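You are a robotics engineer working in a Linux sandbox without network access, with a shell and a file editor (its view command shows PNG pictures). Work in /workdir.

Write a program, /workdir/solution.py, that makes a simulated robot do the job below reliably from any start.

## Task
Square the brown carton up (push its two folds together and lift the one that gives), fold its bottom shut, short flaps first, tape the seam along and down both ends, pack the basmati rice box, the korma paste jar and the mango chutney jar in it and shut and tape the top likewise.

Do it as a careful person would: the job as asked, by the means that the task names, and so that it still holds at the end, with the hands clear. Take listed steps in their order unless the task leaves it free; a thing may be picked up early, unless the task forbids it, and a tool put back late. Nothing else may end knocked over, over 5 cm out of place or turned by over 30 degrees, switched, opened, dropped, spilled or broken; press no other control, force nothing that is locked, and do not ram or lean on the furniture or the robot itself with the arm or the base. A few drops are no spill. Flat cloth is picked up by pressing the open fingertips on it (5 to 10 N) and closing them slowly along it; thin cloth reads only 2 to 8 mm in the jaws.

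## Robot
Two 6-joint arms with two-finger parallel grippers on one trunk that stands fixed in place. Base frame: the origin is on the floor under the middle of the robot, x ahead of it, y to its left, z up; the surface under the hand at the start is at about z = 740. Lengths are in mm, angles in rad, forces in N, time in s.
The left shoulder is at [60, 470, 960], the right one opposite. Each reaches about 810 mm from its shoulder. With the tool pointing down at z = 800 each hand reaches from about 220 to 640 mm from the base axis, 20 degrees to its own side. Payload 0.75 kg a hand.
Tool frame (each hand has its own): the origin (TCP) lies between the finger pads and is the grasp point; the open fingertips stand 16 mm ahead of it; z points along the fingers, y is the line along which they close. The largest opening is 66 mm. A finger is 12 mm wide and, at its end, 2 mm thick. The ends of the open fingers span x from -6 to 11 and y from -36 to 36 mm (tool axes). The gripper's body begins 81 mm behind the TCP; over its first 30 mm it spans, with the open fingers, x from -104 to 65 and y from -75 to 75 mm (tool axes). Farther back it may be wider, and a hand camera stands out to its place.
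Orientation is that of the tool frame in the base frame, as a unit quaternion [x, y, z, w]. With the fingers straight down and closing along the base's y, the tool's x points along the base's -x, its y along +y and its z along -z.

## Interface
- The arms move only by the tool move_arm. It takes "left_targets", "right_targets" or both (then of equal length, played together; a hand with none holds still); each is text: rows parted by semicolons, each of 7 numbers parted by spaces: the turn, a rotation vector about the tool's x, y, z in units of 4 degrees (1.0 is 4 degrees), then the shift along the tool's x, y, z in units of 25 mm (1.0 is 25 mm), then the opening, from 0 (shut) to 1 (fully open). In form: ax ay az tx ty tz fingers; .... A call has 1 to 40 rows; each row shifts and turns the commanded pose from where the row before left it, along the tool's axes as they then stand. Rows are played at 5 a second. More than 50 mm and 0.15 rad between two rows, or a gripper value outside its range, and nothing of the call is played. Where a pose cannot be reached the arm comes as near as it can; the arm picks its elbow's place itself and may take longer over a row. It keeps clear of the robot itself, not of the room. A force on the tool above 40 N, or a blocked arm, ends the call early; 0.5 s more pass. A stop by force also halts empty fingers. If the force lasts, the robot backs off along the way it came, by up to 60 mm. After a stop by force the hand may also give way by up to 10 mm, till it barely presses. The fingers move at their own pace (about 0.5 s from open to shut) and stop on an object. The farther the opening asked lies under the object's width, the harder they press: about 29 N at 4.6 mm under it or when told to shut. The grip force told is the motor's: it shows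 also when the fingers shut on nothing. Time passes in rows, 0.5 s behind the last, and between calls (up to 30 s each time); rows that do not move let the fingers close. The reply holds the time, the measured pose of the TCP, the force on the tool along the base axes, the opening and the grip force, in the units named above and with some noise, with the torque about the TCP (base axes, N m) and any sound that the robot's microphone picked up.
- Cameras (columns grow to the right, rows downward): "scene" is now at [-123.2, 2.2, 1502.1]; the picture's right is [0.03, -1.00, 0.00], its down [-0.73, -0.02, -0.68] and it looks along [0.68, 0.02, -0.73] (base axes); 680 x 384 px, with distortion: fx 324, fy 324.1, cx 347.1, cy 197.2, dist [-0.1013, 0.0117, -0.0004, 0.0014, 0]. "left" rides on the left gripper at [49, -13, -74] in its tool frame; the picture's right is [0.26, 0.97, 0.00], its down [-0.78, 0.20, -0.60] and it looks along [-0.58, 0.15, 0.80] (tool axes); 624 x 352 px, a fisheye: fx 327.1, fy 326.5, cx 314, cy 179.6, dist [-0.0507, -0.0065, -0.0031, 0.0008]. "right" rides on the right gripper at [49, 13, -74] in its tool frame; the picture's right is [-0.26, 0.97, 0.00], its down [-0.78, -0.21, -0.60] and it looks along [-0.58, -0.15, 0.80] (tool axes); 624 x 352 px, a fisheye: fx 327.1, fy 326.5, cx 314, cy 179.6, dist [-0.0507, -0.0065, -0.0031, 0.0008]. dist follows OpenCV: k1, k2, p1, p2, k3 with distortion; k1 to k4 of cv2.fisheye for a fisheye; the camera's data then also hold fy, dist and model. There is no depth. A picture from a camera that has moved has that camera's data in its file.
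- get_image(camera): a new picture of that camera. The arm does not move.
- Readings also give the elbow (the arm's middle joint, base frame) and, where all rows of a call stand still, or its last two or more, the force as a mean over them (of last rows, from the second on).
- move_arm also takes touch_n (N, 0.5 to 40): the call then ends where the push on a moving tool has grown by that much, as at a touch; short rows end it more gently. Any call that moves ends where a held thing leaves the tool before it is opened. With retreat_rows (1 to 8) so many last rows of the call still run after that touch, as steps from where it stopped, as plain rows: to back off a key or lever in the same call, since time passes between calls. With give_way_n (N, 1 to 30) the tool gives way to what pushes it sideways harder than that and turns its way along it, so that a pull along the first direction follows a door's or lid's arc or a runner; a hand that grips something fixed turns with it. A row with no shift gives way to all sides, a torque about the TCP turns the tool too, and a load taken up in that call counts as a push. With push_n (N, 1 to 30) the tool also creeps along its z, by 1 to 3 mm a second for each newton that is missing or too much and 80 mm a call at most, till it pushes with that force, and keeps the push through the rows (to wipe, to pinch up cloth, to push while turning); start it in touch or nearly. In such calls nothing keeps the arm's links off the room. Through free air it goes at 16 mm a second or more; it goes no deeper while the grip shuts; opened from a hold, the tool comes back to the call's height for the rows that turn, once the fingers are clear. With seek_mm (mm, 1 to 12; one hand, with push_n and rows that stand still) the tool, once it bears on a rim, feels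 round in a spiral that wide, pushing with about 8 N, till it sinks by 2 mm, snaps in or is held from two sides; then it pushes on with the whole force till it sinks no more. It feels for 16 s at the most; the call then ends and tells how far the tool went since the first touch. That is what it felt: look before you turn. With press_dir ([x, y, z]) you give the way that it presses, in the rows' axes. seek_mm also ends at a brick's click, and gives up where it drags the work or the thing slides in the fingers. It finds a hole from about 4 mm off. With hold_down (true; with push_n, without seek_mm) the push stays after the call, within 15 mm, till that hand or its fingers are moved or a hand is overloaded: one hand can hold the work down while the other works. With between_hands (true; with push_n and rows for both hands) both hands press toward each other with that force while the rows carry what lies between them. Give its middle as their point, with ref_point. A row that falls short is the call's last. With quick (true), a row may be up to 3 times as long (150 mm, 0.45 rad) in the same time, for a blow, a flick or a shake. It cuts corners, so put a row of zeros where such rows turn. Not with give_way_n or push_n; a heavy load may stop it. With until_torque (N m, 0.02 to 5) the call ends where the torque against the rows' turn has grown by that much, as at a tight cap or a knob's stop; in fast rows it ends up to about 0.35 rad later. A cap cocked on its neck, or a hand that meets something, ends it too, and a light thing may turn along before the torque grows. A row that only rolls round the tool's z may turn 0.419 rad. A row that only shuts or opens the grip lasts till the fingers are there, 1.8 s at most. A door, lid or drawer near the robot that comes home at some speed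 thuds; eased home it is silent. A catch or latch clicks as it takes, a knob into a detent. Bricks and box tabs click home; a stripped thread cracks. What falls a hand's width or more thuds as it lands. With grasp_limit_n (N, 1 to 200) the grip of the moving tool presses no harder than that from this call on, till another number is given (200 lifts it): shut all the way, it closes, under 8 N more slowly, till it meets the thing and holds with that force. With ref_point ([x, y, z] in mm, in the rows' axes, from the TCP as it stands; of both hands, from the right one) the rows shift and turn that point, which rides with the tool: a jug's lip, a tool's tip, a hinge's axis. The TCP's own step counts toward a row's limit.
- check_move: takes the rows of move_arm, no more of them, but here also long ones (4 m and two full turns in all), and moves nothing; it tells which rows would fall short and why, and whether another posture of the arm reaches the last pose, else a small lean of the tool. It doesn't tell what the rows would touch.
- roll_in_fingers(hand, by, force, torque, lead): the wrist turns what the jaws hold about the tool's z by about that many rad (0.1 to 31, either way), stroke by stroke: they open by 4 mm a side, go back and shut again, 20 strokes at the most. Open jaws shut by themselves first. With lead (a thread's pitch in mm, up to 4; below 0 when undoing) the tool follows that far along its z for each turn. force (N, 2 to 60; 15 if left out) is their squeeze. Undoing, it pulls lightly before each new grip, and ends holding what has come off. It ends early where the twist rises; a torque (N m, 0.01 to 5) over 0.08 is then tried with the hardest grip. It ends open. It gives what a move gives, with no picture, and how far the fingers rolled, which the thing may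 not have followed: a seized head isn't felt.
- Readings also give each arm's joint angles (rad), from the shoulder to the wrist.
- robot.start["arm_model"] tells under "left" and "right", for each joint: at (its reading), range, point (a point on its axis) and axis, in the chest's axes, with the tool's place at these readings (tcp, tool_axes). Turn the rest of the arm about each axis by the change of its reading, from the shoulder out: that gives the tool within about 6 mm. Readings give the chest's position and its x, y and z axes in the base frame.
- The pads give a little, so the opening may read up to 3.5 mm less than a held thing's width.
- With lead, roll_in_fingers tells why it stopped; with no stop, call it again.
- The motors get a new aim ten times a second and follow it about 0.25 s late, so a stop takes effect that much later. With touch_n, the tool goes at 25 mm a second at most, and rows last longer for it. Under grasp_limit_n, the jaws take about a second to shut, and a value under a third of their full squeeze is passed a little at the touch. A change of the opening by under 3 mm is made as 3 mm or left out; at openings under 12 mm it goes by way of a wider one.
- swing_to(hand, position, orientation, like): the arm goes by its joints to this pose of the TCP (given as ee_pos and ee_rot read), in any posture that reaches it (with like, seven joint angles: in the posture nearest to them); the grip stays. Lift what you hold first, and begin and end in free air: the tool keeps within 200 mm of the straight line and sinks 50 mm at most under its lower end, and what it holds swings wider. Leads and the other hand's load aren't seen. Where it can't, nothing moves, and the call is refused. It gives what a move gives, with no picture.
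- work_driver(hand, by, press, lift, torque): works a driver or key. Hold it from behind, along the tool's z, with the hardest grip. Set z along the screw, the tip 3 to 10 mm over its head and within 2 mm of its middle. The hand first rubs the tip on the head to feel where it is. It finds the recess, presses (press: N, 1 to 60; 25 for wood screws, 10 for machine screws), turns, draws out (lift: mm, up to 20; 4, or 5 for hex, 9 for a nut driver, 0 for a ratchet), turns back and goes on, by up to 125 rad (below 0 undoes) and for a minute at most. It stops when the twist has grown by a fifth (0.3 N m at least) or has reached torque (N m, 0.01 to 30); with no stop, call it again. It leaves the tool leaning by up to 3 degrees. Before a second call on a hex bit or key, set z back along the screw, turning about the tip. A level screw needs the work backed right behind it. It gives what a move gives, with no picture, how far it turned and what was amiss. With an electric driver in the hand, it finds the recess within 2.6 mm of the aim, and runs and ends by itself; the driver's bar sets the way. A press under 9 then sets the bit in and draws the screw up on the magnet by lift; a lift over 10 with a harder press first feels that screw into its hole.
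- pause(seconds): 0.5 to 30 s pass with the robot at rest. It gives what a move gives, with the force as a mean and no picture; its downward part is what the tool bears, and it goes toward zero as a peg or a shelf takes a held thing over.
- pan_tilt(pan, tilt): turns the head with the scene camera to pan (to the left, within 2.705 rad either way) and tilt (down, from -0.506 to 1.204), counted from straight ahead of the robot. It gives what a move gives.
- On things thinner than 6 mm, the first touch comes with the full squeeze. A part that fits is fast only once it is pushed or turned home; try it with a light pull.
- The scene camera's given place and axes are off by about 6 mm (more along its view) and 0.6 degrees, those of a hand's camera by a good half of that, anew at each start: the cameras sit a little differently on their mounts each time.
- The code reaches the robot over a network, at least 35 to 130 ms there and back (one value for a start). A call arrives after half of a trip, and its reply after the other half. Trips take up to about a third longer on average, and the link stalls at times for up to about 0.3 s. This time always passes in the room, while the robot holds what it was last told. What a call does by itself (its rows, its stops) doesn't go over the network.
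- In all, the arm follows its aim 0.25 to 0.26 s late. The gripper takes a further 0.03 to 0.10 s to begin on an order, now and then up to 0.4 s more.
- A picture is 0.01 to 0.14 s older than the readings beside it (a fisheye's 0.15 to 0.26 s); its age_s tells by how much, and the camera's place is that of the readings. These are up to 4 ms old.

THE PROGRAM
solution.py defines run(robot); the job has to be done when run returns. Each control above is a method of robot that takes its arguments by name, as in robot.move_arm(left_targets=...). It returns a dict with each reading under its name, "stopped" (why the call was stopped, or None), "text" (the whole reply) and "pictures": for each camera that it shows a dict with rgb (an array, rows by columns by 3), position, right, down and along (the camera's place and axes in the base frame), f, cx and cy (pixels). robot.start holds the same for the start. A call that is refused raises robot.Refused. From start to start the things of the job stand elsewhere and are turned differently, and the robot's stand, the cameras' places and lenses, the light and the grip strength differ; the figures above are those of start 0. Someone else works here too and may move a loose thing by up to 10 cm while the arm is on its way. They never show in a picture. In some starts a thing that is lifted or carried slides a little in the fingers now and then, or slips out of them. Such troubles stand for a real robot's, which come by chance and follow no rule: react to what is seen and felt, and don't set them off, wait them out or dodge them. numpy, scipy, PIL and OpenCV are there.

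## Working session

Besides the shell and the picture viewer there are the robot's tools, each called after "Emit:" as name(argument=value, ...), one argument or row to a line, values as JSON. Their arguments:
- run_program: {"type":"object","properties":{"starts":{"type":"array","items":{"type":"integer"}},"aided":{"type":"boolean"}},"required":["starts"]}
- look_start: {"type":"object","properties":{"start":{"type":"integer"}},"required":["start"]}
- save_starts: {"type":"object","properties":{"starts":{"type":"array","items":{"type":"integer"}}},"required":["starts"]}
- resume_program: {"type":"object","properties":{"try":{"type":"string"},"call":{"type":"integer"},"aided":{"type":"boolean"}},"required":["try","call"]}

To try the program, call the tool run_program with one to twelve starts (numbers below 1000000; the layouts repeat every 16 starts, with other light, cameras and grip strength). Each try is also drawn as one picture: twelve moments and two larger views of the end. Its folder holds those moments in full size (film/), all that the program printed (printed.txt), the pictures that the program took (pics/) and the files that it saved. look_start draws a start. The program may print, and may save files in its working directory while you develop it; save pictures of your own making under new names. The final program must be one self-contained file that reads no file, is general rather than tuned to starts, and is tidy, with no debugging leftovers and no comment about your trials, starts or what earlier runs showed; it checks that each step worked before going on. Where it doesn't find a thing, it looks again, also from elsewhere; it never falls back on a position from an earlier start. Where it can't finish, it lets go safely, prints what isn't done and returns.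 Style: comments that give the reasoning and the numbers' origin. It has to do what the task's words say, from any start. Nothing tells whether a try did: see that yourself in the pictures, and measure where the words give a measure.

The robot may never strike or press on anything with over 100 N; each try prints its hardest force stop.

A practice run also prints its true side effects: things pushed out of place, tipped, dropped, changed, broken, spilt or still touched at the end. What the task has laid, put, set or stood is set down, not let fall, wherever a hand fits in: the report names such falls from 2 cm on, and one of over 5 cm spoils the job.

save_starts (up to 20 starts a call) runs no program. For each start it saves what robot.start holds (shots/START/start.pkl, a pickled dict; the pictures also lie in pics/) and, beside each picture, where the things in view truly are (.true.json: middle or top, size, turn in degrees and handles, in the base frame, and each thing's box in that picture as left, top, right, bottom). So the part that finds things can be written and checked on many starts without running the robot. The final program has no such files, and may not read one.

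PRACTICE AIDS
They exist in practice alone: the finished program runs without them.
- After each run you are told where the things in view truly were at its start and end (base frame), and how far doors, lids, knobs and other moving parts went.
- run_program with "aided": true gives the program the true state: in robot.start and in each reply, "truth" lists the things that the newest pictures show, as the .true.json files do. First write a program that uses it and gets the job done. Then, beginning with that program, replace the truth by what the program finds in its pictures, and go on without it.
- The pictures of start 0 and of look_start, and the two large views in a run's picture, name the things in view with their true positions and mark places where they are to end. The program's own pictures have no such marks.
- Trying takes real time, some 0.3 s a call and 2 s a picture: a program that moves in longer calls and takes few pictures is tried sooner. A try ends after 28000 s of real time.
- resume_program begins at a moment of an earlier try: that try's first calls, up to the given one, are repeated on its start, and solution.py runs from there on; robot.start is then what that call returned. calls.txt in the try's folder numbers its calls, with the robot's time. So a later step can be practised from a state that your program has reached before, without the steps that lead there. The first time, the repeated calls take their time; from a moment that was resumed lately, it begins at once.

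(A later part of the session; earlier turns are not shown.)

```bash
cd /workdir && cat src/c_model.py && cat src/e_job.py
```

```text
# ------------------------------------------------------------------------------------------------
# The things of the job, as measured
# ------------------------------------------------------------------------------------------------

HALF_LONG, HALF_SHORT, CARD = 110, 75, 3.5     # half the carton's inside, and the card's thickness
HALF_WALL, FLAP = 51, 76
SHORT_DROP = 4                                 # the short flaps hinge one card's thickness under the long ones
LYING, BOTTOM_UP, ON_SIDE, UPRIGHT = "lying", "bottom up", "on its side", "upright"
# Height of the upper long flaps' hinges: on its open top flaps, and on its shut bottom.
HINGE = {BOTTOM_UP: TABLE + 177, UPRIGHT: TABLE + 105}


class Carton(namedtuple("Carton", "stance frame shear flaps")):
    """Shear is the angle at the left fold: 2 when flat, 90 when square.

    Flaps are the bottom's left, right, front and back, then the top's: 0 in line with the wall,
    90 shut. The frame is at the middle of the lowest wall when lying, else at the carton's middle.
    """


Good = namedtuple("Good", "p yaw")
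RICE, KORMA, MANGO = "rice box", "korma jar", "mango jar"
GOODS = (RICE, KORMA, MANGO)
RICE_HALF, JAR_RADIUS, GOOD_HEIGHT = (52.5, 23), 27, 69



def discs(name, middle, yaw):
    """Middles of the jar-sized discs that cover a thing: the rice box counts as three in a row."""
    return [middle + along * heading(yaw) for along in ((-32, 0, 32) if name == RICE else (0,))]

# ------------------------------------------------------------------------------------------------
# The job
# ------------------------------------------------------------------------------------------------

# Where the carton is worked on. Only near this place and turn do both hands reach all its flaps
# and the tape gun both its end walls.
WORK = Frame((342, -52), 58)
LYING_AT = Frame((415, -85), 0)
STANDING_AT = Frame((352, -50), 0)
# What the carton and the left fingers sweep: while it lies, and while it is turned over.
SWEPT = ([LYING_AT.at(u, w, 0) for u in (-300, 135) for w in (-127, 127)] + [LYING_AT.at(220, 0, 0)]
         + [WORK.at(u, w, 0) for u in (-120, 120) for w in (-90, 170)])

GUN_LEAN = 45
ROLLER = turn(Y, -GUN_LEAN) @ vec(192, 30, 0)


def both(make):
    return {hand: make(hand, SIDE[hand]) for hand in HANDS}


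def on_flap(hand, frame, outward, half, hinge, angle, radius, lean, camera, gap=6, aside=0):
    """Shut fingertips gap mm outside a flap that stands at an angle, radius mm from its hinge."""
    tip = (frame.c + outward * (half - radius * sin(angle) + gap * cos(angle))
           + Z * (hinge + radius * cos(angle) + gap * sin(angle)) + aside)
    return fingers_at(hand, tip, outward, lean, camera)


def on_short_flap(hand, frame, stance, angle, radius, lean, **more):
    return on_flap(hand, frame, SIDE[hand] * frame.u, HALF_LONG, HINGE[stance] - SHORT_DROP,
                   angle, radius, lean, -135, **more)


def on_long_flap(hand, frame, stance, angle, gap=6, up=0):
    s = SIDE[hand]
    tip = frame.at(s * 30, s * (HALF_SHORT - 60 * sin(angle) + gap * cos(angle)),
                   HINGE[stance] + 60 * cos(angle) + gap * sin(angle) + up)
    return fingers_at(hand, tip, s * unit(frame.u + 0.8 * frame.w), 30, 180)


def pinching(frame, point, pitch, swung=0):
    """Jaws that close on a flap whose hinge runs along u, the fingers pitched down from w."""
    fingers = frame.w * cos(pitch) - Z * sin(pitch)
    return Pose(point, tool_axes(fingers, np.cross(frame.u, fingers)) @ turn(Y, swung))


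class Job:
    def __init__(self, robot):
        self.arms = Arms(robot)
        self.eyes = Eyes(self.arms)
        self.carton = None
        self.goods = {}
        self.packed = []
        self.gun_rest = None
        self.roller = ROLLER

    def look(self, **expected):
        self.carton = self.eyes.carton(self.carton._replace(**expected))
        return self.carton.frame

    def begin(self):
        for hand in HANDS:
            self.arms.put_at(hand, HOME[hand])
        self.eyes.calibrate()
        self.carton = self.eyes.flat_carton()

    # --- goods ---------------------------------------------------------------------------------

    @staticmethod
    def grip_on(name, good):
        p = vec(good.p[0], good.p[1], TABLE + 57)
        if name == RICE:
            pose = either_way("left", Pose(p, tool_axes(-Z, heading(good.yaw + 90))), 0)
        else:
            pose = Pose(p, tool_axes(-Z, np.cross(Z, p - SHOULDER["left"])))
        return pose

    def pick(self, name):
        arms = self.arms
        for _ in range(4):
            good = self.goods[name]
            upright = self.grip_on(name, good)
            grip = within_reach("left", upright)
            hover = grip.shifted(48 * Z)
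            arms.swing({"left": within_reach("left", grip.shifted(190 * Z)).gripping(1)})
            arms.glide({"left": hover}, step=20, rest=1)
            arms.settle({"left": hover.p})
            seen = self.eyes.good_under_hand(name, good)
            self.goods[name] = seen
            if norm(seen.p - good.p) < 15:
                break
            arms.glide({"left": within_reach("left", grip.shifted(190 * Z))})
        else:
            raise Setback(f"the {name} does not stay put")
        arms.shift({"left": level(seen.p - good.p) + Z * (grip.p[2] - arms.measured("left").p[2])}, step=8, rest=1)
        arms.settle({"left": grip.p + level(seen.p - good.p)}, weights=(1, 1, 1))
        arms.grip({"left": 0})
        if not 36 < arms.width("left") < 58:
            raise Setback(f"the {name} is not in the jaws")
        return upright.axes.T @ grip.axes, arms.measured("left").p[2] - TABLE

    def put(self, name, pose, height, over):
        arms = self.arms
        arms.glide({"left": within_reach("left", arms.aim["left"].shifted(Z * (over - arms.aim["left"].p[2])))}, step=15)
        arms.swing({"left": within_reach("left", pose.shifted(Z * (over - pose.p[2])))}, step=25, spin=6)
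        pose = within_reach("left", pose.shifted(Z * height))
        hover = within_reach("left", pose.shifted(75 * Z))
        arms.glide({"left": hover}, step=12, rest=1)
        arms.settle({"left": hover.p})
        arms.glide({"left": pose._replace(p=arms.aim["left"].p - 45 * Z)}, step=8)
        arms.set_down({"left": pose.p[2]})
        arms.grip({"left": (arms.width("left") + 11) / OPENING})
        arms.glide({"left": within_reach("left", arms.aim["left"].shifted(Z * (over - arms.aim["left"].p[2])))}, step=12)

    def off_the_work(self, points):
        """How far each point lies outside what the work sweeps, the flat carton's present place included."""
        corners = SWEPT + [self.carton.frame.at(u, w, 0) for u, w in ((135, -127), (215, 0), (135, 127))]
        hull = cv2.convexHull(np.float32(corners)[:, :2].copy())
        return np.array([-cv2.pointPolygonTest(hull, (p[0], p[1]), True) for p in points])

    def in_the_way(self, name):
        good = self.goods[name]
        return (self.off_the_work(discs(name, good.p, good.yaw)).min() < JAR_RADIUS + 22
                or stretch("left", self.grip_on(name, good)) > STRETCH + 5)

    def parking(self, name, room):
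        """The roomiest spot near the work, and outside it, where the hand can take the thing from straight above."""
        x, y = np.mgrid[260:620:8, 100:520:8]
        spots = np.stack([x.ravel(), y.ravel(), 0 * x.ravel()], 1).astype(float)
        reach = np.linalg.norm(spots - level(SHOULDER["left"]), axis=1)
        spots = spots[(reach > 235) & (reach < 570)]
        best = None
        for yaw in (90, 135, 0) if name == RICE else (0,):
            outside = np.min([self.off_the_work(disc) for disc in discs(name, spots, yaw)], 0) - JAR_RADIUS
            free = np.min([room(disc) for disc in discs(name, spots, yaw)], 0) - JAR_RADIUS
            cost = outside + 10 * np.maximum(0, 30 - free) + 1e4 * ((outside < 36) | (free < 10))
            if best is None or cost.min() < best[0]:
                best = cost.min(), Good(spots[cost.argmin()], yaw)
        if best[0] >= 1e4:
            raise GiveUp(f"there is no room to put the {name} aside")
        return best[1]

    def make_room(self):
        while True:
            self.goods = self.eyes.goods()
            names = [name for name in GOODS if self.in_the_way(name)]
            if not names:
                return
            name = min(names, key=lambda n: norm(self.goods[n].p - SHOULDER["left"]))
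            spot = self.parking(name, self.eyes.room(name, self.goods))
            lean, height = self.pick(name)
            # A leaned grip must keep its lean; turn it so that the wrist stays bent, off its singular straight.
            plain = self.grip_on(name, spot)
            options = [Pose(plain.p, turn(Z, spin) @ plain.axes @ lean)
                       for spin in ((0, 180) if name == RICE else (0, 60, -60, 120, -120))]

            def awkward(pose):
                q = joints_for("left", pose)
                if q is None or (pose.p - 104 * pose.axes[:, 0])[0] < 200:
                    return 1e3
                return abs(q[5]) / 10 + max(0, abs(q[5]) - 160) * 10 + max(0, 25 - q[4]) * 2

            self.put(name, Pose(spot.p + TABLE * Z, min(options, key=awkward).axes), height, TABLE + 165)
            self.arms.put_at("left", HOME["left"])

    def pack(self):
        arms = self.arms
        for name, u, w in ((RICE, 60, 0), (KORMA, -2, -32), (MANGO, -2, 32)):
            frame = self.look()
            self.goods.update(self.eyes.goods())
            lean, height = self.pick(name)
            pose = Pose(frame.at(u, w, TABLE + 2 * CARD), tool_axes(-Z, frame.u * np.sign(w or 1)))
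            pose = either_way("left", pose.shifted(height * Z), 0).shifted(-height * Z) if name == RICE else pose
            self.put(name, pose, height, TABLE + 255)
            arms.put_at("left", HOME["left"])
            self.packed.append(name)

    # --- squaring up ---------------------------------------------------------------------------

    @staticmethod
    def at_folds(frame, shear=0, push=0, gap=0, up=0, lean=15):
        """Fingertips at the lying carton's folds, pushing them together with so many N.

        Leaned by 15 degrees, the left tip's corner stands 3 mm over the table: at the crease.
        """
        fold = {"left": frame.at(114 + gap, 0, TABLE + up),
                "right": frame.at(-110 - 152 * cos(shear) - gap, 0, TABLE + 152 * sin(shear) + up)}
        line = unit(fold["left"] - fold["right"])
        if push:
            fold["left"] += overreach("left", fold["left"], -push * line - 3 * Z)
            fold["right"] += overreach("right", fold["right"], push * line + (3 * Z if shear else 0))
        return lambda hand: (fingers_at(hand, fold[hand], frame.u, lean, 0) if hand == "left"
                             else fingers_at(hand, fold[hand], -frame.u, 20, -90))

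    def land_at_folds(self, frame, hands):
        """Feels the table beside the folds. Gives the readings there, and the heights to add for skimming it."""
        arms = self.arms
        arms.come({h: self.at_folds(frame, gap=18, up=30)(h) for h in hands}, TABLE + 160)
        beside = {h: self.at_folds(frame, gap=18)(h).p[2] for h in hands}
        arms.set_down({h: z + 2 for h, z in beside.items()})
        table = {h: arms.measured(h).p[2] for h in hands}
        return table, {h: table[h] + 5 - beside[h] for h in hands}

    def through(self, lift, *ways, **options):
        self.arms.glide({h: [way(h).shifted(up * Z) for way in ways] for h, up in lift.items()}, **options)

    def fetch(self):
        """Slides the flat carton to where both hands work well; never to the right, where the tape gun lies."""
        frame = self.look()
        place = Frame((LYING_AT.c[0], max(LYING_AT.c[1], frame.c[1])), 0)
        met = frame
        while norm(level(met.at(HALF_LONG, 0, 0) - SHOULDER["left"])) > 635:
            met = Frame(met.at(5, 0, 0), met.psi)
        if not met.near(frame, 10, 1):
            place, push, hands = Frame(met.at(15, 0, 0), met.psi), 0, ["right"]
        elif not frame.near(place, 16, 6):
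            push, hands = 8, HANDS
        else:
            return True
        _, lift = self.land_at_folds(frame, hands)
        halfway = Frame((frame.c + place.c) / 2, (frame.psi + place.psi) / 2)
        self.through(lift, self.at_folds(frame, gap=18), self.at_folds(frame),
                     *[self.at_folds(stage, push=push) for stage in (frame, halfway, place)], step=8, spin=2, rest=1)
        self.through(lift, self.at_folds(place), self.at_folds(place, gap=18, up=10), step=10)
        self.arms.leave(hands, TABLE + 160)
        self.look(frame=place)

    def fetch_all(self):
        for _ in range(4):
            if self.fetch():
                return

    def open_up(self):
        arms, frame = self.arms, self.carton.frame
        table, lift = self.land_at_folds(frame, HANDS)

        def span():
            left, right = (pose.p + TIP * pose.axes[:, 2] for pose in map(arms.measured, HANDS))
            return norm(left - right)

        def stage(*shear_and_push, **more):
            return self.at_folds(frame, *shear_and_push, **more)

        def touch_at(height):
            """Brings the right tip lightly onto its fold at that height over the table."""
            for _ in range(5):
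                self.through(lift, stage(gap=14), stage(), stage(0, 5), step=7, rest=1)
                miss = table["right"] + height - arms.measured("right").p[2]
                print("touch", height, miss, span())
                if abs(miss) < 1:
                    return span() > 360
                lift["right"] += 0.8 * miss

        # Flat, the four walls are a toggle only 3 mm off its dead point. It gives only to a push within
        # 2 mm of the right fold's crease, which is 8.7 mm high; the tip's edge is 2 mm over its end.
        lift["right"] += 4
        for height, push in ((6.3, 14), (4.8, 18), (7.6, 18), (3.3, 20), (6.3, 20)):
            if not touch_at(height):
                continue
            self.through(lift, stage(0, push), step=7, rest=1)
            flat = span()
            self.through(lift, *[stage(shear, push) for shear in (8, 20, 34)], step=6, rest=2)
            print("span", flat, span())
            # Opened by 30 degrees, the folds are 12 mm nearer to each other.
            if 7 < flat - span() < 45:
                break
            self.through(lift, stage(15, 8), stage(-2, 5), step=7)
        else:
            raise Setback("the flat carton does not open")
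        # The left wrist leans out of the rising wall's way.
        self.through(lift, stage(48, 8, lean=22), stage(62, 6, lean=32), stage(75, 6, lean=38), stage(90, 6, lean=38),
                     step=8, spin=3, rest=2)
        self.through(lift, stage(60, 3, lean=30), stage(35), stage(35, gap=25, up=15), step=12, spin=4)
        arms.leave(HANDS, TABLE + 200)
        self.look(shear=32)

    def stand_up(self):
        arms = self.arms
        frame, shear = self.carton.frame, self.carton.shear
        grip = frame.at(-150 * cos(shear), -HALF_WALL - 58, TABLE + 8 + 150 * sin(shear))
        before = pinching(frame, grip - 26 * frame.w + 32 * Z, 50).gripping(1)
        arms.swing({"right": before.shifted(110 * Z)})
        arms.glide({"right": before}, step=20)
        arms.glide({"right": pinching(frame, grip + 3 * Z, 42)}, step=10, spin=3, rest=1)
        arms.grip({"right": 0})
        if arms.width("right") < 1.5:
            raise Setback("the bottom flap is not in the jaws")
        stand = STANDING_AT.at(-75 * cos(shear), 75 * sin(shear), HINGE[BOTTOM_UP] + 58)
        arms.glide({"right": [pinching(frame, grip + 70 * Z + 10 * frame.w, 50),
                              pinching(frame, grip + 140 * Z + 30 * frame.w, 65),
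                              pinching(STANDING_AT, stand + 50 * Z, 90)]}, step=15, spin=4, rest=1)
        arms.glide({"right": pinching(STANDING_AT, stand, 90)}, step=8, rest=1)
        arms.grip({"right": 0.5})
        arms.leave(["right"], TABLE + 300)
        self.look(stance=BOTTOM_UP, frame=STANDING_AT, shear=26)

    def pinch_short_flaps(self, twist):
        """Takes both upper short flaps; gives the hands' poses for any place and shear of the carton."""
        arms, carton = self.arms, self.carton
        height = HINGE[carton.stance] - SHORT_DROP + 62

        def plain(frame, shear, s):
            return Pose(frame.at(s * HALF_LONG, 0, height), tool_axes(-Z, heading(frame.psi + shear)))

        spin = both(lambda h, s: plain(carton.frame, carton.shear, s).axes.T
                    @ either_way(h, plain(carton.frame, carton.shear, s), twist).axes)

        def poses(frame, shear, up=0):
            def pose(h, s):
                p, axes, _ = plain(frame, shear, s)
                return within_reach(h, Pose(p + up * Z, axes @ spin[h]), axes[:, 1])
            return both(pose)

        arms.come({h: pose.gripping(0.75) for h, pose in poses(carton.frame, carton.shear, 45).items()}, height + 45)
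        arms.glide(poses(carton.frame, carton.shear), step=10, rest=1)
        arms.grip({h: 0 for h in HANDS})
        if min(map(arms.width, HANDS)) < 1.5:
            raise Setback("a short flap is not in the jaws")
        return poses

    def steer(self, poses, shear):
        arms, aim = self.arms, WORK
        for _ in range(3):
            arms.glide(poses(aim, shear), step=8, spin=3, rest=1)
            frame = self.look(frame=WORK, shear=90)
            if frame.near(WORK, 6, 1.5):
                break
            aim = Frame(aim.c + WORK.c - frame.c, aim.psi + WORK.psi - frame.psi)
        arms.grip({h: 0.6 for h in HANDS})
        arms.glide(poses(aim, shear, 48), step=12)
        arms.leave(HANDS, HINGE[self.carton.stance] + 105)
        self.look()

    def square(self):
        poses = self.pinch_short_flaps(60)
        halfway = Frame((STANDING_AT.c + WORK.c) / 2, WORK.psi / 2)
        ways = [poses(STANDING_AT, 90), poses(STANDING_AT, 135), poses(halfway, 135 - halfway.psi)]
        self.arms.glide({h: [way[h] for way in ways[:2]] for h in HANDS}, step=12, spin=4, rest=2)
        self.arms.glide(ways[2], step=12, spin=4)
        self.steer(poses, 92)

    def straighten(self):
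        self.steer(self.pinch_short_flaps(30), 90)

    # --- flaps ---------------------------------------------------------------------------------

    FOLD_IN = ((20, 64, 20), (45, 62, 20), (70, 60, 20), (95, 58, 20))
    CREASE = ((120, 55, 14), (145, 50, 6), (165, 46, 0), (190, 46, 0))
    BACK_OUT = ((150, 46, 4), (115, 50, 12), (65, 52, 15))

    def fold_short_bottom(self):
        arms, frame = self.arms, self.look()

        def way(*stages, **more):
            return both(lambda h, s: [on_short_flap(h, frame, BOTTOM_UP, *stage, **more) for stage in stages])

        arms.come({h: poses[0] for h, poses in way((0, 64, 20), gap=30).items()}, HINGE[BOTTOM_UP] + 115)
        arms.glide(way(*self.FOLD_IN, *self.CREASE), step=7, spin=4, rest=3)
        arms.glide(way(*self.BACK_OUT), step=8, spin=4)
        arms.leave(HANDS, HINGE[BOTTOM_UP] + 105)
        self.look(flaps=(90, 90, 0, 0, 0, 0, 0, 0))

    def fold_long_bottom(self):
        arms, frame = self.arms, self.carton.frame
        arms.come(both(lambda h, s: on_long_flap(h, frame, BOTTOM_UP, 0, gap=30)), HINGE[BOTTOM_UP] + 115)
        arms.glide(both(lambda h, s: [on_long_flap(h, frame, BOTTOM_UP, a) for a in (0, 20, 40, 60, 75, 90, 100)]),
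                   step=7, rest=5)
        arms.glide(both(lambda h, s: on_long_flap(h, frame, BOTTOM_UP, 50, up=30)), step=10)
        arms.leave(HANDS, HINGE[BOTTOM_UP] + 105)
        self.look(flaps=(90, 90, 50, 50, 0, 0, 0, 0))

    def splay(self):
        arms = self.arms
        for pair, half, drop, most, lean, camera, flaps in (
                ("u", HALF_LONG, SHORT_DROP, 78, 14, -135, (-32, -32, 0, 0)),
                ("w", HALF_SHORT, 0, 90, 18, 135, (-32, -32, -28, -28))):
            frame = self.carton.frame

            def way(*stages):
                return both(lambda h, s: [on_flap(h, frame, s * getattr(frame, pair), half, HINGE[UPRIGHT] - drop,
                                                  -angle, 54, lean, camera, gap=-gap) for angle, gap in stages])

            arms.come({h: poses[0] for h, poses in way((0, 16)).items()}, HINGE[UPRIGHT] + 120)
            arms.glide(way(*[(angle, 5) for angle in np.linspace(15, most, 5)]), step=7, rest=3)
            arms.glide(way((most - 25, 12), (40, 12), (15, 12)), step=10)
            arms.leave(HANDS, HINGE[UPRIGHT] + 120)
            self.look(flaps=(90, 90, 90, 90, *flaps))

    def fold_top(self):
        arms, frame = self.arms, self.look()
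        high = HINGE[UPRIGHT] + 120

        def short(hand, *stages, **more):
            aside = 22 * frame.w if hand == "left" else 0
            return [on_short_flap(hand, frame, UPRIGHT, *stage, aside=aside, **more) for stage in stages]

        arms.come({h: short(h, (-55, 64, 20), gap=14)[0] for h in HANDS}, high)
        arms.glide({h: short(h, (-30, 64, 20), (-5, 64, 20), *self.FOLD_IN) for h in HANDS}, step=7, spin=4)
        arms.glide({"left": short("left", *[(100, 52, 12)] * 4), "right": short("right", *self.CREASE)},
                   step=7, spin=4, rest=3)
        arms.glide({"right": short("right", *self.BACK_OUT)}, step=8, spin=4)
        for hand in ("right", "left"):
            arms.leave([hand], high)
            arms.come({hand: on_long_flap(hand, frame, UPRIGHT, -55, gap=14)}, high)
            arms.glide({hand: [on_long_flap(hand, frame, UPRIGHT, a) for a in (-30, -5, 20, 45, 70, 90, 102)]},
                       step=7, rest=3)
        arms.glide(both(lambda h, s: on_long_flap(h, frame, UPRIGHT, 50, up=30)), step=10)
        arms.leave(HANDS, high)
        self.look(flaps=(90, 90, 90, 90, 90, 90, 50, 50))

    # --- tape ----------------------------------------------------------------------------------

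    def take_gun(self):
        arms = self.arms
        gun = self.eyes.gun()
        grip = Pose(gun.at(-13, -47, TABLE + 28), turn(Z, gun.psi + 180) @ DOWN @ turn(Y, GUN_LEAN), 0.8)
        arms.swing({"right": grip.shifted(200 * Z)})
        arms.glide({"right": grip.shifted(60 * Z)}, step=20, rest=1)
        arms.settle({"right": grip.p})
        arms.shift({"right": -60 * Z}, step=10, rest=1)
        arms.grip({"right": 0})
        if not 17 < arms.width("right") < 27:
            raise Setback("the tape gun's handle is not in the jaws")
        self.gun_rest = arms.measured("right")._replace(axes=grip.axes)
        self.roller = ROLLER
        arms.shift({"right": 200 * Z}, step=12)

    def put_gun_back(self):
        arms, rest = self.arms, self.gun_rest
        arms.swing({"right": rest.shifted(200 * Z)}, step=25, spin=6)
        arms.glide({"right": rest.shifted(30 * Z)}, step=12, rest=1)
        arms.settle({"right": rest.p})
        arms.set_down({"right": rest.p[2]})
        arms.grip({"right": 0.8})
        self.gun_rest = None
        arms.shift({"right": 150 * Z}, step=15)
        arms.put_at("right", HOME["right"])

    def gun_pose(self, frame, u, w, z, tilt):
        nose = -Z * cos(tilt) + frame.u * sin(tilt)
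        axes = tool_axes(frame.w, np.cross(frame.w, nose)) @ turn(Y, GUN_LEAN)
        return Pose(frame.at(u, w, z) - axes @ self.roller, axes)

    def roller_at(self, frame):
        pose = self.arms.measured("right")
        return frame.local(pose.p + pose.axes @ self.roller)

    def roll(self, frame, u=0, w=0, z=0, tilt=0, push=None, step=5, rest=0):
        """Shifts the roller and tilts the gun about it; with push (a force), pressing all the way."""
        aim = self.arms.aim["right"]
        axes = turn(frame.w, tilt) @ aim.axes
        goal = Pose(aim.p + (aim.axes - axes) @ self.roller + u * frame.u + w * frame.w + z * Z, axes)
        options = {} if push is None else dict(push_n=norm(push), press_dir=(aim.axes.T @ unit(push)).tolist())
        self.arms.glide({"right": goal}, step=step, spin=3, rest=rest, **options)
        if push is not None:
            self.arms.aim["right"] = self.arms.aim["right"]._replace(p=self.arms.measured("right").p + 8 * unit(push))

    def place_roller(self, frame, u, z):
        for _ in range(2):
            self.roller = self.eyes.roller(self.roller)
            miss = vec(u, 0, z) - self.roller_at(frame)
            if norm(miss) < 3:
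                break
            self.roll(frame, *miss, step=8, rest=1)

    def press_on(self, tip, outward, lean):
        arms = self.arms
        hover = fingers_at("left", tip, outward, lean, 0, grip=1)
        arms.glide({"left": hover}, step=12, spin=5, rest=1)
        arms.settle({"left": hover.p})

    def tape(self):
        arms, frame = self.arms, self.carton.frame
        top = HINGE[self.carton.stance] + 2
        shut = (90,) * 8 if self.carton.stance == UPRIGHT else (90, 90, 90, 90, 0, 0, 0, 0)

        seam = fingers_at("left", frame.at(72, 0, top + 75), frame.u, 30, 0, grip=1)
        arms.come({"left": seam}, top + 100)
        arms.settle({"left": seam.p})
        arms.shift({"left": -82 * Z}, step=8, rest=1)
        arms.grip({"left": 0.66})
        frame = self.look(flaps=shut)

        self.take_gun()
        arms.swing({"right": self.gun_pose(frame, -175, -40, top + 20, 22)}, step=25, spin=6)
        arms.glide({"right": self.gun_pose(frame, -170, 0, top - 10, 25)}, step=12, rest=1)
        self.place_roller(frame, -165, top - 10)
        self.place_roller(frame, -150, top - 52)
        self.roll(frame, u=-88 - self.roller_at(frame)[0], rest=1)
        for _ in range(6):
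            u, w, z = self.roller_at(frame)
            if z > top + 8:
                break
            self.roll(frame, w=-0.5 * w, z=min(30, top + 14 - z), step=4)
        self.roll(frame, tilt=-15)
        self.roll(frame, z=-10, push=-4 * Z, step=3)

        def along(*stops):
            for stop in stops:
                u, w, _ = self.roller_at(frame)
                self.roll(frame, u=stop - u, w=-0.7 * w, push=-3.5 * Z, step=6)

        along(-104, -45, 15)
        arms.shift({"left": 45 * Z}, step=12)
        self.press_on(frame.at(45, 52, top + 35), frame.w, 45)
        arms.shift({"left": -42 * Z}, step=8, rest=1)
        frame = self.look()
        self.roller = self.eyes.roller(self.roller)
        along(65, 112)

        self.roll(frame, z=25, rest=1)
        self.roll(frame, u=15, tilt=-35)
        self.roll(frame, tilt=-32, rest=1)
        self.place_roller(frame, 140, top - 7)
        self.roll(frame, u=-12, push=-6 * frame.u, step=3, rest=3)
        for _ in range(4):
            self.roll(frame, z=-15, push=-6 * frame.u, step=3)
        self.roll(frame, u=30, rest=1)
        arms.heard = ""
        for _ in range(4):
            aim = arms.aim["right"]
            arms.glide({"right": Pose(aim.p + 25 * Z, turn(frame.w, 10) @ aim.axes)}, spin=3, rest=1)
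        arms.put_at("right", arms.measured("right"))
        arms.glide({"right": [self.gun_pose(frame, 170, 0, top + 70, -10), self.gun_pose(frame, 60, -150, top + 80, 0)]},
                   step=18)
        arms.leave(["left"], top + 100)
        self.put_gun_back()
        self.look()

    # --- turning over --------------------------------------------------------------------------

    def tip_over(self):
        arms, frame = self.arms, self.carton.frame

        def poses(w, z, gap):
            return both(lambda h, s: fingers_at(h, frame.at(s * (HALF_LONG + CARD + gap), w, z),
                                                frame.u if s > 0 else -unit(frame.u + 0.5 * frame.w),
                                                35, -90 if s > 0 else 180))

        w, z = TIP_AT
        hover = poses(w, z, 22)
        arms.come(hover, HINGE[BOTTOM_UP] + 60)
        arms.settle({h: pose.p for h, pose in hover.items()}, weights=(1, 1, 1), within=7)
        offset = {h: arms.aim[h].p - hover[h].p for h in HANDS}

        def through(*stages, **options):
            ways = [poses(*stage) for stage in stages]
            arms.glide({h: [way[h].shifted(offset[h]) for way in ways] for h in HANDS}, **options)

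        through((w, z, -17), step=5, rest=2)
        through(*[(w + dw, z + dz, -17) for dw, dz in ((2, 15), (7, 30), (20, 50), (45, 72), (85, 90))], step=5, rest=2)
        through((w + 100, TABLE + 78 - w, -17), step=7, rest=1)
        through((w + 100, TABLE + 80 - w, 25), step=8)
        arms.leave(HANDS, TABLE + 230)
        self.look(stance=ON_SIDE, frame=Frame(frame.at(0, 40, 0), frame.psi))

    def set_upright(self):
        arms, frame = self.arms, self.carton.frame

        def pose(frame, w, z, pitch):
            p, axes, _ = pinching(frame, frame.at(0, w, z), pitch, -22)
            return within_reach("right", Pose(p, axes @ turn(Z, 180)), axes[:, 1])

        before = pose(frame, -HALF_WALL - 105, 912, 40).gripping(1)
        arms.swing({"right": pose(frame, -HALF_WALL - 110, 1000, 45).gripping(1)})
        arms.glide({"right": before}, step=20, rest=1)
        arms.settle({"right": before.p}, weights=(1, 1, 1))
        arms.shift({"right": 48 * frame.w - 12 * Z}, step=10, rest=1)
        arms.grip({"right": 0})
        if arms.width("right") < 1.5:
            raise Setback("the top flap is not in the jaws")
        arms.glide({"right": [pose(frame, -HALF_WALL - 35, 945, 55), pose(WORK, 45, 955, 76)]}, step=10, spin=4, rest=2)
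        arms.glide({"right": pose(WORK, 70, 895, 76)}, step=8, rest=1)
        arms.grip({"right": 0.6})
        arms.leave(["right"], TABLE + 220)
        self.look(stance=UPRIGHT, frame=WORK)

    STEPS = ("begin", "make_room", "fetch_all", "open_up", "stand_up", "square", "fold_short_bottom", "fold_long_bottom", "tape",
             "tip_over", "set_upright", "straighten", "splay", "pack", "fold_top", "tape")


TIP_AT = (-60, 853)
```

```bash
cd /workdir && cat bld rr lg; cat dev/over.py; cat dev/x_open.py; ls dev work runs | head -150
```

```text
#!/usr/bin/env python3
# bld [eyes=truth] [last=N] [loud=i:level,...] [from=run@call] [x=extra.py] [final]
import sys,glob,os,py_compile
a=dict(x.split('=',1) if '=' in x else (x,1) for x in sys.argv[1:])
src=''.join(open(f).read() for f in sorted(glob.glob('/workdir/src/*.py')))
if 'final' not in a:
    res=None
    if 'from' in a:
        r,c=a['from'].split('@'); res=(os.path.basename(sorted(glob.glob(f'/workdir/runs/{r}*'))[0]),int(c))
    loud={int(k):int(v) for k,v in (x.split(':') for x in a.get('loud','').split(',') if x)}
    src+=f"\nRESUME={res!r}; EYES={a.get('eyes','truth')!r}; LAST={int(a.get('last',99))}; LOUD={loud!r}\n"+open('/workdir/dev/over.py').read()
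    if 'x' in a: src+=open(a['x']).read()
open('/workdir/solution.py','w').write(src); py_compile.compile('/workdir/solution.py',doraise=True)
#!/bin/bash
cd /workdir; ./lg ${1:-170} | grep -v '^  File\|^Traceback\|getattr(job\|raise Setback\|self.play\|self.glide'
#!/bin/bash
# lg [width] : logs of the newest run (all its starts)
n=$(ls /workdir/runs | sort | tail -1 | cut -c1-3)
for d in $(ls -d /workdir/runs/${n}_* | sort -V); do echo "#### $(basename $d)"; grep -v '^ *$' $d/log.txt | cut -c1-${1:-200}; done

# ---------------- development overlay ----------------
import os, pickle, sys, traceback, time
np.set_printoptions(precision=1, suppress=True, linewidth=220)
TRUTH = {}; FRESH = set(); N = [0]
def _short(n): return n.replace('brown carton ', '')
_call = Arms.call
def call(self, control, **k):
    N[0] += 1
    try: r = _call(self, control, **k)
    except Setback:
        N[0] -= 1; raise
    if control == 'get_image':
        FRESH.clear()
    for t in r.get('truth', []):
        TRUTH[_short(t['name'])] = t
        if control == 'get_image': FRESH.add(_short(t['name']))
    for l in r['text'].split('\n'):
        if not l.startswith(('time', 'left_', 'right_', 'chest', 'head pan', 'taken', 'stops so far', 'left joints allow', 'right joints allow', 'heard: rip')) or 'snap' in l: print(f'    >>[{N[0]}]', l[:250])
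    if control == 'get_image':
        c = k['camera']; os.makedirs('p', exist_ok=True); p = r['pictures'][c]
        pickle.dump((p, r.get('truth'), {a: v for a, v in self.reply.items() if a not in ('pictures', 'truth')}, dict(NOTE)), open(f'p/{N[0]:03d}{c[0]}.pkl', 'wb'))
    elif VERBOSE[0] and control in ('move_arm', 'swing_to'):
        hs = [h for h in HANDS if h + '_targets' in k or k.get('hand') == h]
        print(f'  [{N[0]}]', *[f'{h[0]} {self.measured(h).p.round().astype(int)} e{(self.measured(h).p - self.aim[h].p).round().astype(int)} F{self.force(h).round().astype(int)} w{self.width(h)} |' for h in hs], angles(all=True))
        if VERBOSE[0] > 1: NOTE['what'] = 'film'; self.call('get_image', camera='scene')
    return r
Arms.call = call
VERBOSE = [0]; NOTE = {}
WALLS = ('left', 'right', 'front', 'back')
def angles(all=False):
    return ' '.join(''.join(w[0] for w in k.split()) + f"={TRUTH[k]['now']:.0f}" for k in sorted(FRESH) if 'now' in TRUTH[k] and 1.5 < abs(TRUTH[k]['now']) and not 88 < TRUTH[k]['now'] < 92 and k not in ('back wall', 'right wall'))
def true_carton(T, fresh, guess=None):
    sh = next((f(T[k]['now']) for k, f in (('left wall', lambda a: a), ('right wall', lambda a: a), ('back wall', lambda a: 180 - a)) if k in fresh and 'now' in T[k]), guess.shear if guess else 90)
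    d = vec(-sin(sh), -cos(sh), 0)
    mid = {'front': -76.75 * d, 'back': 76.75 * d, 'left': 111.75 * Y, 'right': -111.75 * Y}
    if sh < 60:
        o = -75 * d; n = vec(-cos(sh), sin(sh), 0); e = 3.5 * X
        mid = {'front': o, 'back': -o - e, 'left': 110 * Y - e, 'right': -110 * Y}
    A, B = [], []
    for s in WALLS:
        k = 'brown carton' if s == 'front' else s + ' wall'
        if k in fresh: A.append(mid[s]); B.append(T[k]['centre'])
        for end, z in (('bottom', -1), ('top', 1)):
            k = f'{s} {end} flap'
            if k in fresh: A.append(mid[s] + z * Z * (51 if s in ('front', 'back') else 47)); B.append(T[k]['pivot'])
    if 'brown carton' in fresh and 'inside' in fresh:
        C = vec(*T['brown carton']['centre']); y = heading(T['brown carton']['yaw']); y = y * np.sign(y @ (guess.frame.u if guess else Y))
        A += [mid['front'] + vec(-76.5, 0, -45), mid['front'] + 100 * Y]; B += [T['inside']['top'], C + 100 * y]
    if len(A) < 3: return None
    A, B = np.array(A), np.array(B, float); R = Rotation.align_vectors(B - B.mean(0), A - A.mean(0))[0].as_matrix(); c = B.mean(0) - R @ A.mean(0)
    st = max(((LYING, -R[2, 0]), (ON_SIDE, R[2, 0]), (UPRIGHT, R[2, 2]), (BOTTOM_UP, -R[2, 2]), ('end', abs(R[2, 1]))), key=lambda x: x[1])
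    if st[0] == LYING: c = c + R @ mid['front']
    flaps = tuple(T[k]['now'] if k in fresh else (guess.flaps[i] if guess else 0) for i, k in enumerate(f'{s} {e} flap' for e in ('bottom', 'top') for s in WALLS))
    out = Carton(st[0], Frame(c, bearing(R[:, 1]) - 90), sh, flaps); NOTE['tilt'] = np.degrees(np.arccos(min(1, st[1]))); NOTE['z'] = c[2]
    return out
def tell(c): return f'{c.stance} {c.frame.c[:2]} psi {wrap(c.frame.psi):.1f} sh {c.shear:.0f} flaps {np.round(c.flaps).astype(int)}'
TNAME = {RICE: 'basmati rice box', KORMA: 'korma paste jar', MANGO: 'mango chutney jar'}
def true_gun(T):
    g = T['red tape gun']; return Frame(g['centre'], g['yaw'])
def true_roller(T, axes):
    g = T['red tape gun']; C = vec(*g['centre']); e = unit(C - g['handles'][0]); up = -(axes @ turn(Y, -GUN_LEAN))[:, 2]
    gz = unit(up - e * (e @ up)); gx = turn(gz, -10.36) @ e
    return C + 138 * gx - 55 * np.cross(gz, gx)
class TruthEyes:
    def __init__(s, arms): s.arms = arms
    def pic(s, cam, what, **k): NOTE.clear(); NOTE.update(what=what, **k); return s.arms.call('get_image', camera=cam)
    def calibrate(s):
        a = s.arms; a.call('pan_tilt', pan=-0.04, tilt=0.88)
        for l, r in (((340, 70, 870), (340, -190, 870)), ((430, 190, 860), (450, -400, 860))):
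            g = {'left': fingers_at('left', vec(*l), Y, 20, 90), 'right': fingers_at('right', vec(*r), -Y, 20, -90)}
            a.swing({h: p.shifted(60 * Z) for h, p in g.items()}); a.glide(g, rest=2); s.pic('scene', 'calib')
        for h in HANDS: a.put_at(h, HOME[h])
    def flat_carton(s): return s.carton(Carton(LYING, LYING_AT, 2, (0,) * 8))
    def carton(s, guess):
        s.pic('scene', 'carton', guess=(guess.stance, guess.frame.c, guess.frame.psi, guess.shear, guess.flaps)); c = true_carton(TRUTH, FRESH, guess); n = N[0]
        for cam in ('right',):
            if c is None or (guess.shear < 80 and not FRESH & {'left wall', 'right wall', 'back wall'}):
                had = set(FRESH); s.pic(cam, 'extra'); FRESH.update(had); c = true_carton(TRUTH, FRESH, guess)
        if c is not None: pickle.dump((c.stance, c.frame.c, c.frame.psi, c.shear, c.flaps, NOTE['tilt'], NOTE['z']), open(f'p/{n:03d}.true', 'wb'))
        if c is None: print('   no carton in truth', FRESH); return guess
        print(f'   [{N[0]}]', tell(c), f"tilt {NOTE['tilt']:.0f} z {NOTE['z']:.0f}", '' if c.stance == guess.stance else 'WRONG STANCE')
        if c.stance != guess.stance: raise GiveUp('stance')
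        return c
    def goods(s):
        s.pic('scene', 'goods'); return {n: Good(level(TRUTH[t]['centre']), TRUTH[t]['yaw']) for n, t in TNAME.items() if t in TRUTH}
    def good_under_hand(s, name, good):
        s.pic('left', 'good', name=name, guess=(good.p, good.yaw)); t = TRUTH[TNAME[name]]; print('    ', name, t['centre'], t['yaw'], t.get('tilt'), 'was', good.p[:2])
        return Good(level(t['centre']), t['yaw'])
    def room(s, name, goods):
        star = TRUTH['gold star']['centre'] if 'gold star' in TRUTH else (395, 245, 0); print('   star', star if 'gold star' in TRUTH else None)
        D = [(g.p + a * heading(g.yaw), 27) for n, g in goods.items() if n != name for a in ((-30, 0, 30) if n == RICE else (0,))] + [(level(star), 30)]
        D += [(level(star) + vec(-65 + i * 62, 61 + 31 * i + j * 62, 0), 15) for i in range(2) for j in range(3)] + [(level(star) + vec(90 + 20 * i, 25 + j * 20, 0), 22) for j in range(8) for i in range(3)] + [(level(star) + vec(235, 150 + j * 40, 0), 30) for j in range(7)]
        return lambda P: np.minimum(np.min([np.linalg.norm(P - c, axis=1) - r for c, r in D], 0), P[:, 0] - (star[0] - 215) + 10)
    def gun(s):
        s.pic('scene', 'gun')
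        if 'red tape gun' not in FRESH:
            s.arms.put_at('right', Pose(vec(400, -500, 1020), DOWN)); s.pic('right', 'gun')
        return true_gun(TRUTH)
    def roller(s, guess):
        s.pic('scene', 'roller', guess=guess); m = s.arms.measured('right')
        if 'red tape gun' not in FRESH: print('   gun not in truth'); return guess
        r = m.axes.T @ (true_roller(TRUTH, m.axes) - m.p); print(f'   [{N[0]}] roller', turn(Y, GUN_LEAN) @ r, JOB[0].carton.frame.local(m.p + m.axes @ r)); return r
if EYES == 'truth': Eyes = TruthEyes
JOB = []
def save(job, i):
    os.makedirs('state', exist_ok=True); a = job.arms
    st = dict(job={k: v for k, v in vars(job).items() if k not in ('arms', 'eyes')}, aim=a.aim, eyes={k: v for k, v in vars(job.eyes).items() if k != 'arms'}, i=i, T=TRUTH, reply={k: v for k, v in a.reply.items() if k != 'pictures'})
    import io
    class P(pickle.Pickler):
        def reducer_override(s, o):
            if type(o).__name__ in ('Pose', 'Carton', 'Good'): return dict, ({'_t': type(o).__name__, 'a': tuple(o)},)
            if type(o).__name__ == 'Frame': return dict, ({'_t': 'Frame', 'a': (o.c, o.psi)},)
            return NotImplemented
    P(open(f'state/{N[0]}.pkl', 'wb')).dump(st)
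def revive(o):
    if isinstance(o, dict): return globals()[o['_t']](*map(revive, o['a'])) if '_t' in o else {k: revive(v) for k, v in o.items()}
    if type(o) in (list, tuple): return type(o)(map(revive, o))
    return o
def run(robot):
    old = sys.stdout; sys.stdout = open('log.txt', 'w', buffering=1)
    try:
        job = Job(robot); JOB.append(job); first = 0
        if RESUME:
            st = revive(pickle.load(open(f'/workdir/runs/{RESUME[0]}/state/{RESUME[1]}.pkl', 'rb')))
            vars(job).update(st['job']); job.arms.aim = st['aim']; vars(job.eyes).update(st['eyes']); first = st['i']; TRUTH.update(st['T']); N[0] = RESUME[1]; job.arms.reply = st['reply']
        for i in range(first, min(LAST + 1, len(Job.STEPS))):
            save(job, i); VERBOSE[0] = LOUD.get(i, 0); print(f'== {i} {Job.STEPS[i]} @{N[0]} t={job.arms.reply["time"]:.0f} real {time.time() - T0:.0f}')
            getattr(job, Job.STEPS[i])()
        save(job, i + 1); print('== done @', N[0], f'real {time.time() - T0:.0f}')
    except Exception:
        print(''.join(traceback.format_exc().splitlines(True)[-14:]).replace('~', '').replace('^', ''))
        try: NOTE['what'] = 'film'; job.arms.call('get_image', camera='scene')
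        except Exception: pass
    sys.stdout = old
T0 = time.time()
def tframe():
    k = 'back wall'; t = TRUTH[k]; psi = bearing(-vec(*t['axis'])); c = vec(*t['centre']); l = vec(*TRUTH['left wall']['centre']); psi = bearing(l - c) - 90
    return Frame(l - 35 * heading(psi + 90), psi)
def hold_z(arms, hand, z):
    for _ in range(5):
        miss = z - arms.measured(hand).p[2]
        if abs(miss) < 0.8: return
        arms.shift({hand: Z * (miss + 1.0 * np.sign(miss))}, rest=1)
def trial(job, ll, lc, rl, rc, up, to=None):
    arms = job.arms; frame = tframe(); lean = dict(left=ll, right=rl); cam = dict(left=lc, right=rc)
    def poses(angle, push, gap=0, up=0, fr=None):
        fr = fr or frame
        fold = {"left": fr.at(112 + gap, 0, TABLE + up), "right": fr.at(-110 - 152 * cos(angle) - gap, 0, TABLE + 152 * sin(angle) + up)}
        line = unit(fold["left"] - fold["right"]); down = {"left": 3, "right": -3 if angle else 0}
        return both(lambda h, s: fingers_at(h, fold[h] + (overreach(h, fold[h], -s * push * line - down[h] * Z) if push else 0), s * fr.u, lean[h], cam[h]))
    if to:
        g = poses(0, 0, 20, 30); arms.come({'right': g['right']}, TABLE + 160); g = poses(0, 0, 20); arms.set_down({'right': g['right'].p[2]}); o = Z * (arms.measured('right').p[2] + 6 - g['right'].p[2])
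        arms.glide({'right': [g['right'].shifted(o), poses(0, 0, fr=to)['right'].shifted(o), poses(0, 0, 30, 30, fr=to)['right']]}, step=10); arms.call('get_image', camera='right'); print(FRESH, tframe().c, tframe().psi); return
    if arms.aim['left'].p[2] > 1000: arms.come({'left': poses(0, 0, 24, 30)['left']}, TABLE + 160)
    g = poses(0, 0, 24, 30)
    for h in HANDS:
        if angle_between(g[h].axes, arms.aim[h].axes) > 40: arms.shift({h: 50 * Z}); arms.swing({h: g[h].shifted(50 * Z)})
    arms.glide(g, step=15)
    beside = poses(0, 0, 24); arms.set_down({h: p.p[2] + 2 for h, p in beside.items()}); z0 = {h: arms.measured(h).p[2] for h in HANDS}
    off = {h: Z * (z0[h] + 5 - beside[h].p[2]) for h in HANDS}
    def through(*ways, **o): arms.glide({h: [w[h].shifted(off[h]) for w in ways] for h in HANDS}, **o)
    off['right'] += Z * (up - 2); through(beside, poses(0, 0, 7), step=7, rest=1)
    if up:
        z = arms.aim['right'].p[2]; hold_z(arms, 'right', z0['right'] + up); off['right'] += Z * (arms.aim['right'].p[2] - z)
    b = (arms.measured('right').p[2] - z0['right']).round(1)
    through(poses(0, 0), poses(0, 11), step=7, rest=1); a = [(arms.measured(h).p[2] - z0[h]).round(1) for h in HANDS]; y0 = [tframe().local(arms.measured(h).p + 16 * arms.measured(h).axes[:, 2])[0].round() for h in HANDS]
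    out = []
    for push in (11, 15, 19, 23):
        through(poses(9, push), step=7, rest=2); out.append(f"{TRUTH['left wall']['now']}({-arms.force('right') @ -frame.u * -1:.0f})")
        if TRUTH['left wall']['now'] > 6: break
    print((ll, lc, rl, rc, up), 'z0', *np.round(list(z0.values())), 'pre', b, 'dz', *a, 'u', *y0, 'lift', (arms.measured('right').p[2] - z0['right']).round(), 'shear', *out, frame.c[:2].round(), round(frame.psi))
    through(poses(-2, 3), poses(-1, 0, 24, 0), poses(0, 0, 24, 20), step=10)
def open_up(job):
    job.arms.call('get_image', camera='right')
    if SLIDE: trial(job, 15, 90, 22, -90, 0, to=SLIDE)
    for a in TRIALS:
        try: trial(job, *a)
        except Setback as e:
            print(a, e)
            for h in HANDS: job.arms.aim[h] = job.arms.measured(h).gripping(0)
            job.arms.shift({h: 25 * SIDE[h] * Y + 30 * Z for h in HANDS})
            for h in HANDS: job.arms.put_at(h, job.arms.aim[h])
Job.open_up = open_up
SLIDE = Frame((405, -120), -5)
TRIALS = [l + r for l in ((28, 90), (15, 180), (15, 0)) for r in ((22, -90, 6), (22, -90, 9), (0, -90, 0), (35, 0, 0), (15, 180, 5))]
dev:
e.py
geo.py
lib.py
lib0.py
over.py
steps.py
x_open.py

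runs:
002_start0
003_start0
004_start0
005_start0
006_start10
007_start10
008_start10
009_start10
010_start10
011_start10
012_start10
013_start10
014_start10
015_start10
016_start10
017_start10
018_start10
019_start10
020_start10
021_start10
022_start10
023_start10
024_start10
025_start10
026_start10
027_start10
028_start10
029_start10
030_start10
031_start10
032_start10
033_start10
034_start10
035_start10
036_start10
037_start10
038_start10
039_start10
040_start10
041_start10
042_start10
043_start10
044_start10
045_start10
046_start10
047_start10
048_start10
049_start10
050_start10
051_start10
052_start10
053_start10
054_start10
055_start10
056_start10
057_start10
058_start10
059_start10
060_start10
061_start10
062_start10
063_start10
064_start10
065_start10
066_start10
067_start10
068_start10
069_start10
070_start10
071_start10
072_start10
073_start10
074_start10
075_start10
076_start10
077_start10
078_start10
079_start10
080_start10
081_start10
082_start0
082_start14
082_start3
082_start6
083_start10
083_start2
084_start10
085_start10
085_start2
086_start10
086_start2
087_start10
088_start10
089_start10
090_start2
091_start2

work:
cm.py
crop.py
dry.py
dry2.py
ks.py
lay.py
lay2.py
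m.png
m2.png
m3.png
mont.py
sheet.py
t.py
u.py
```

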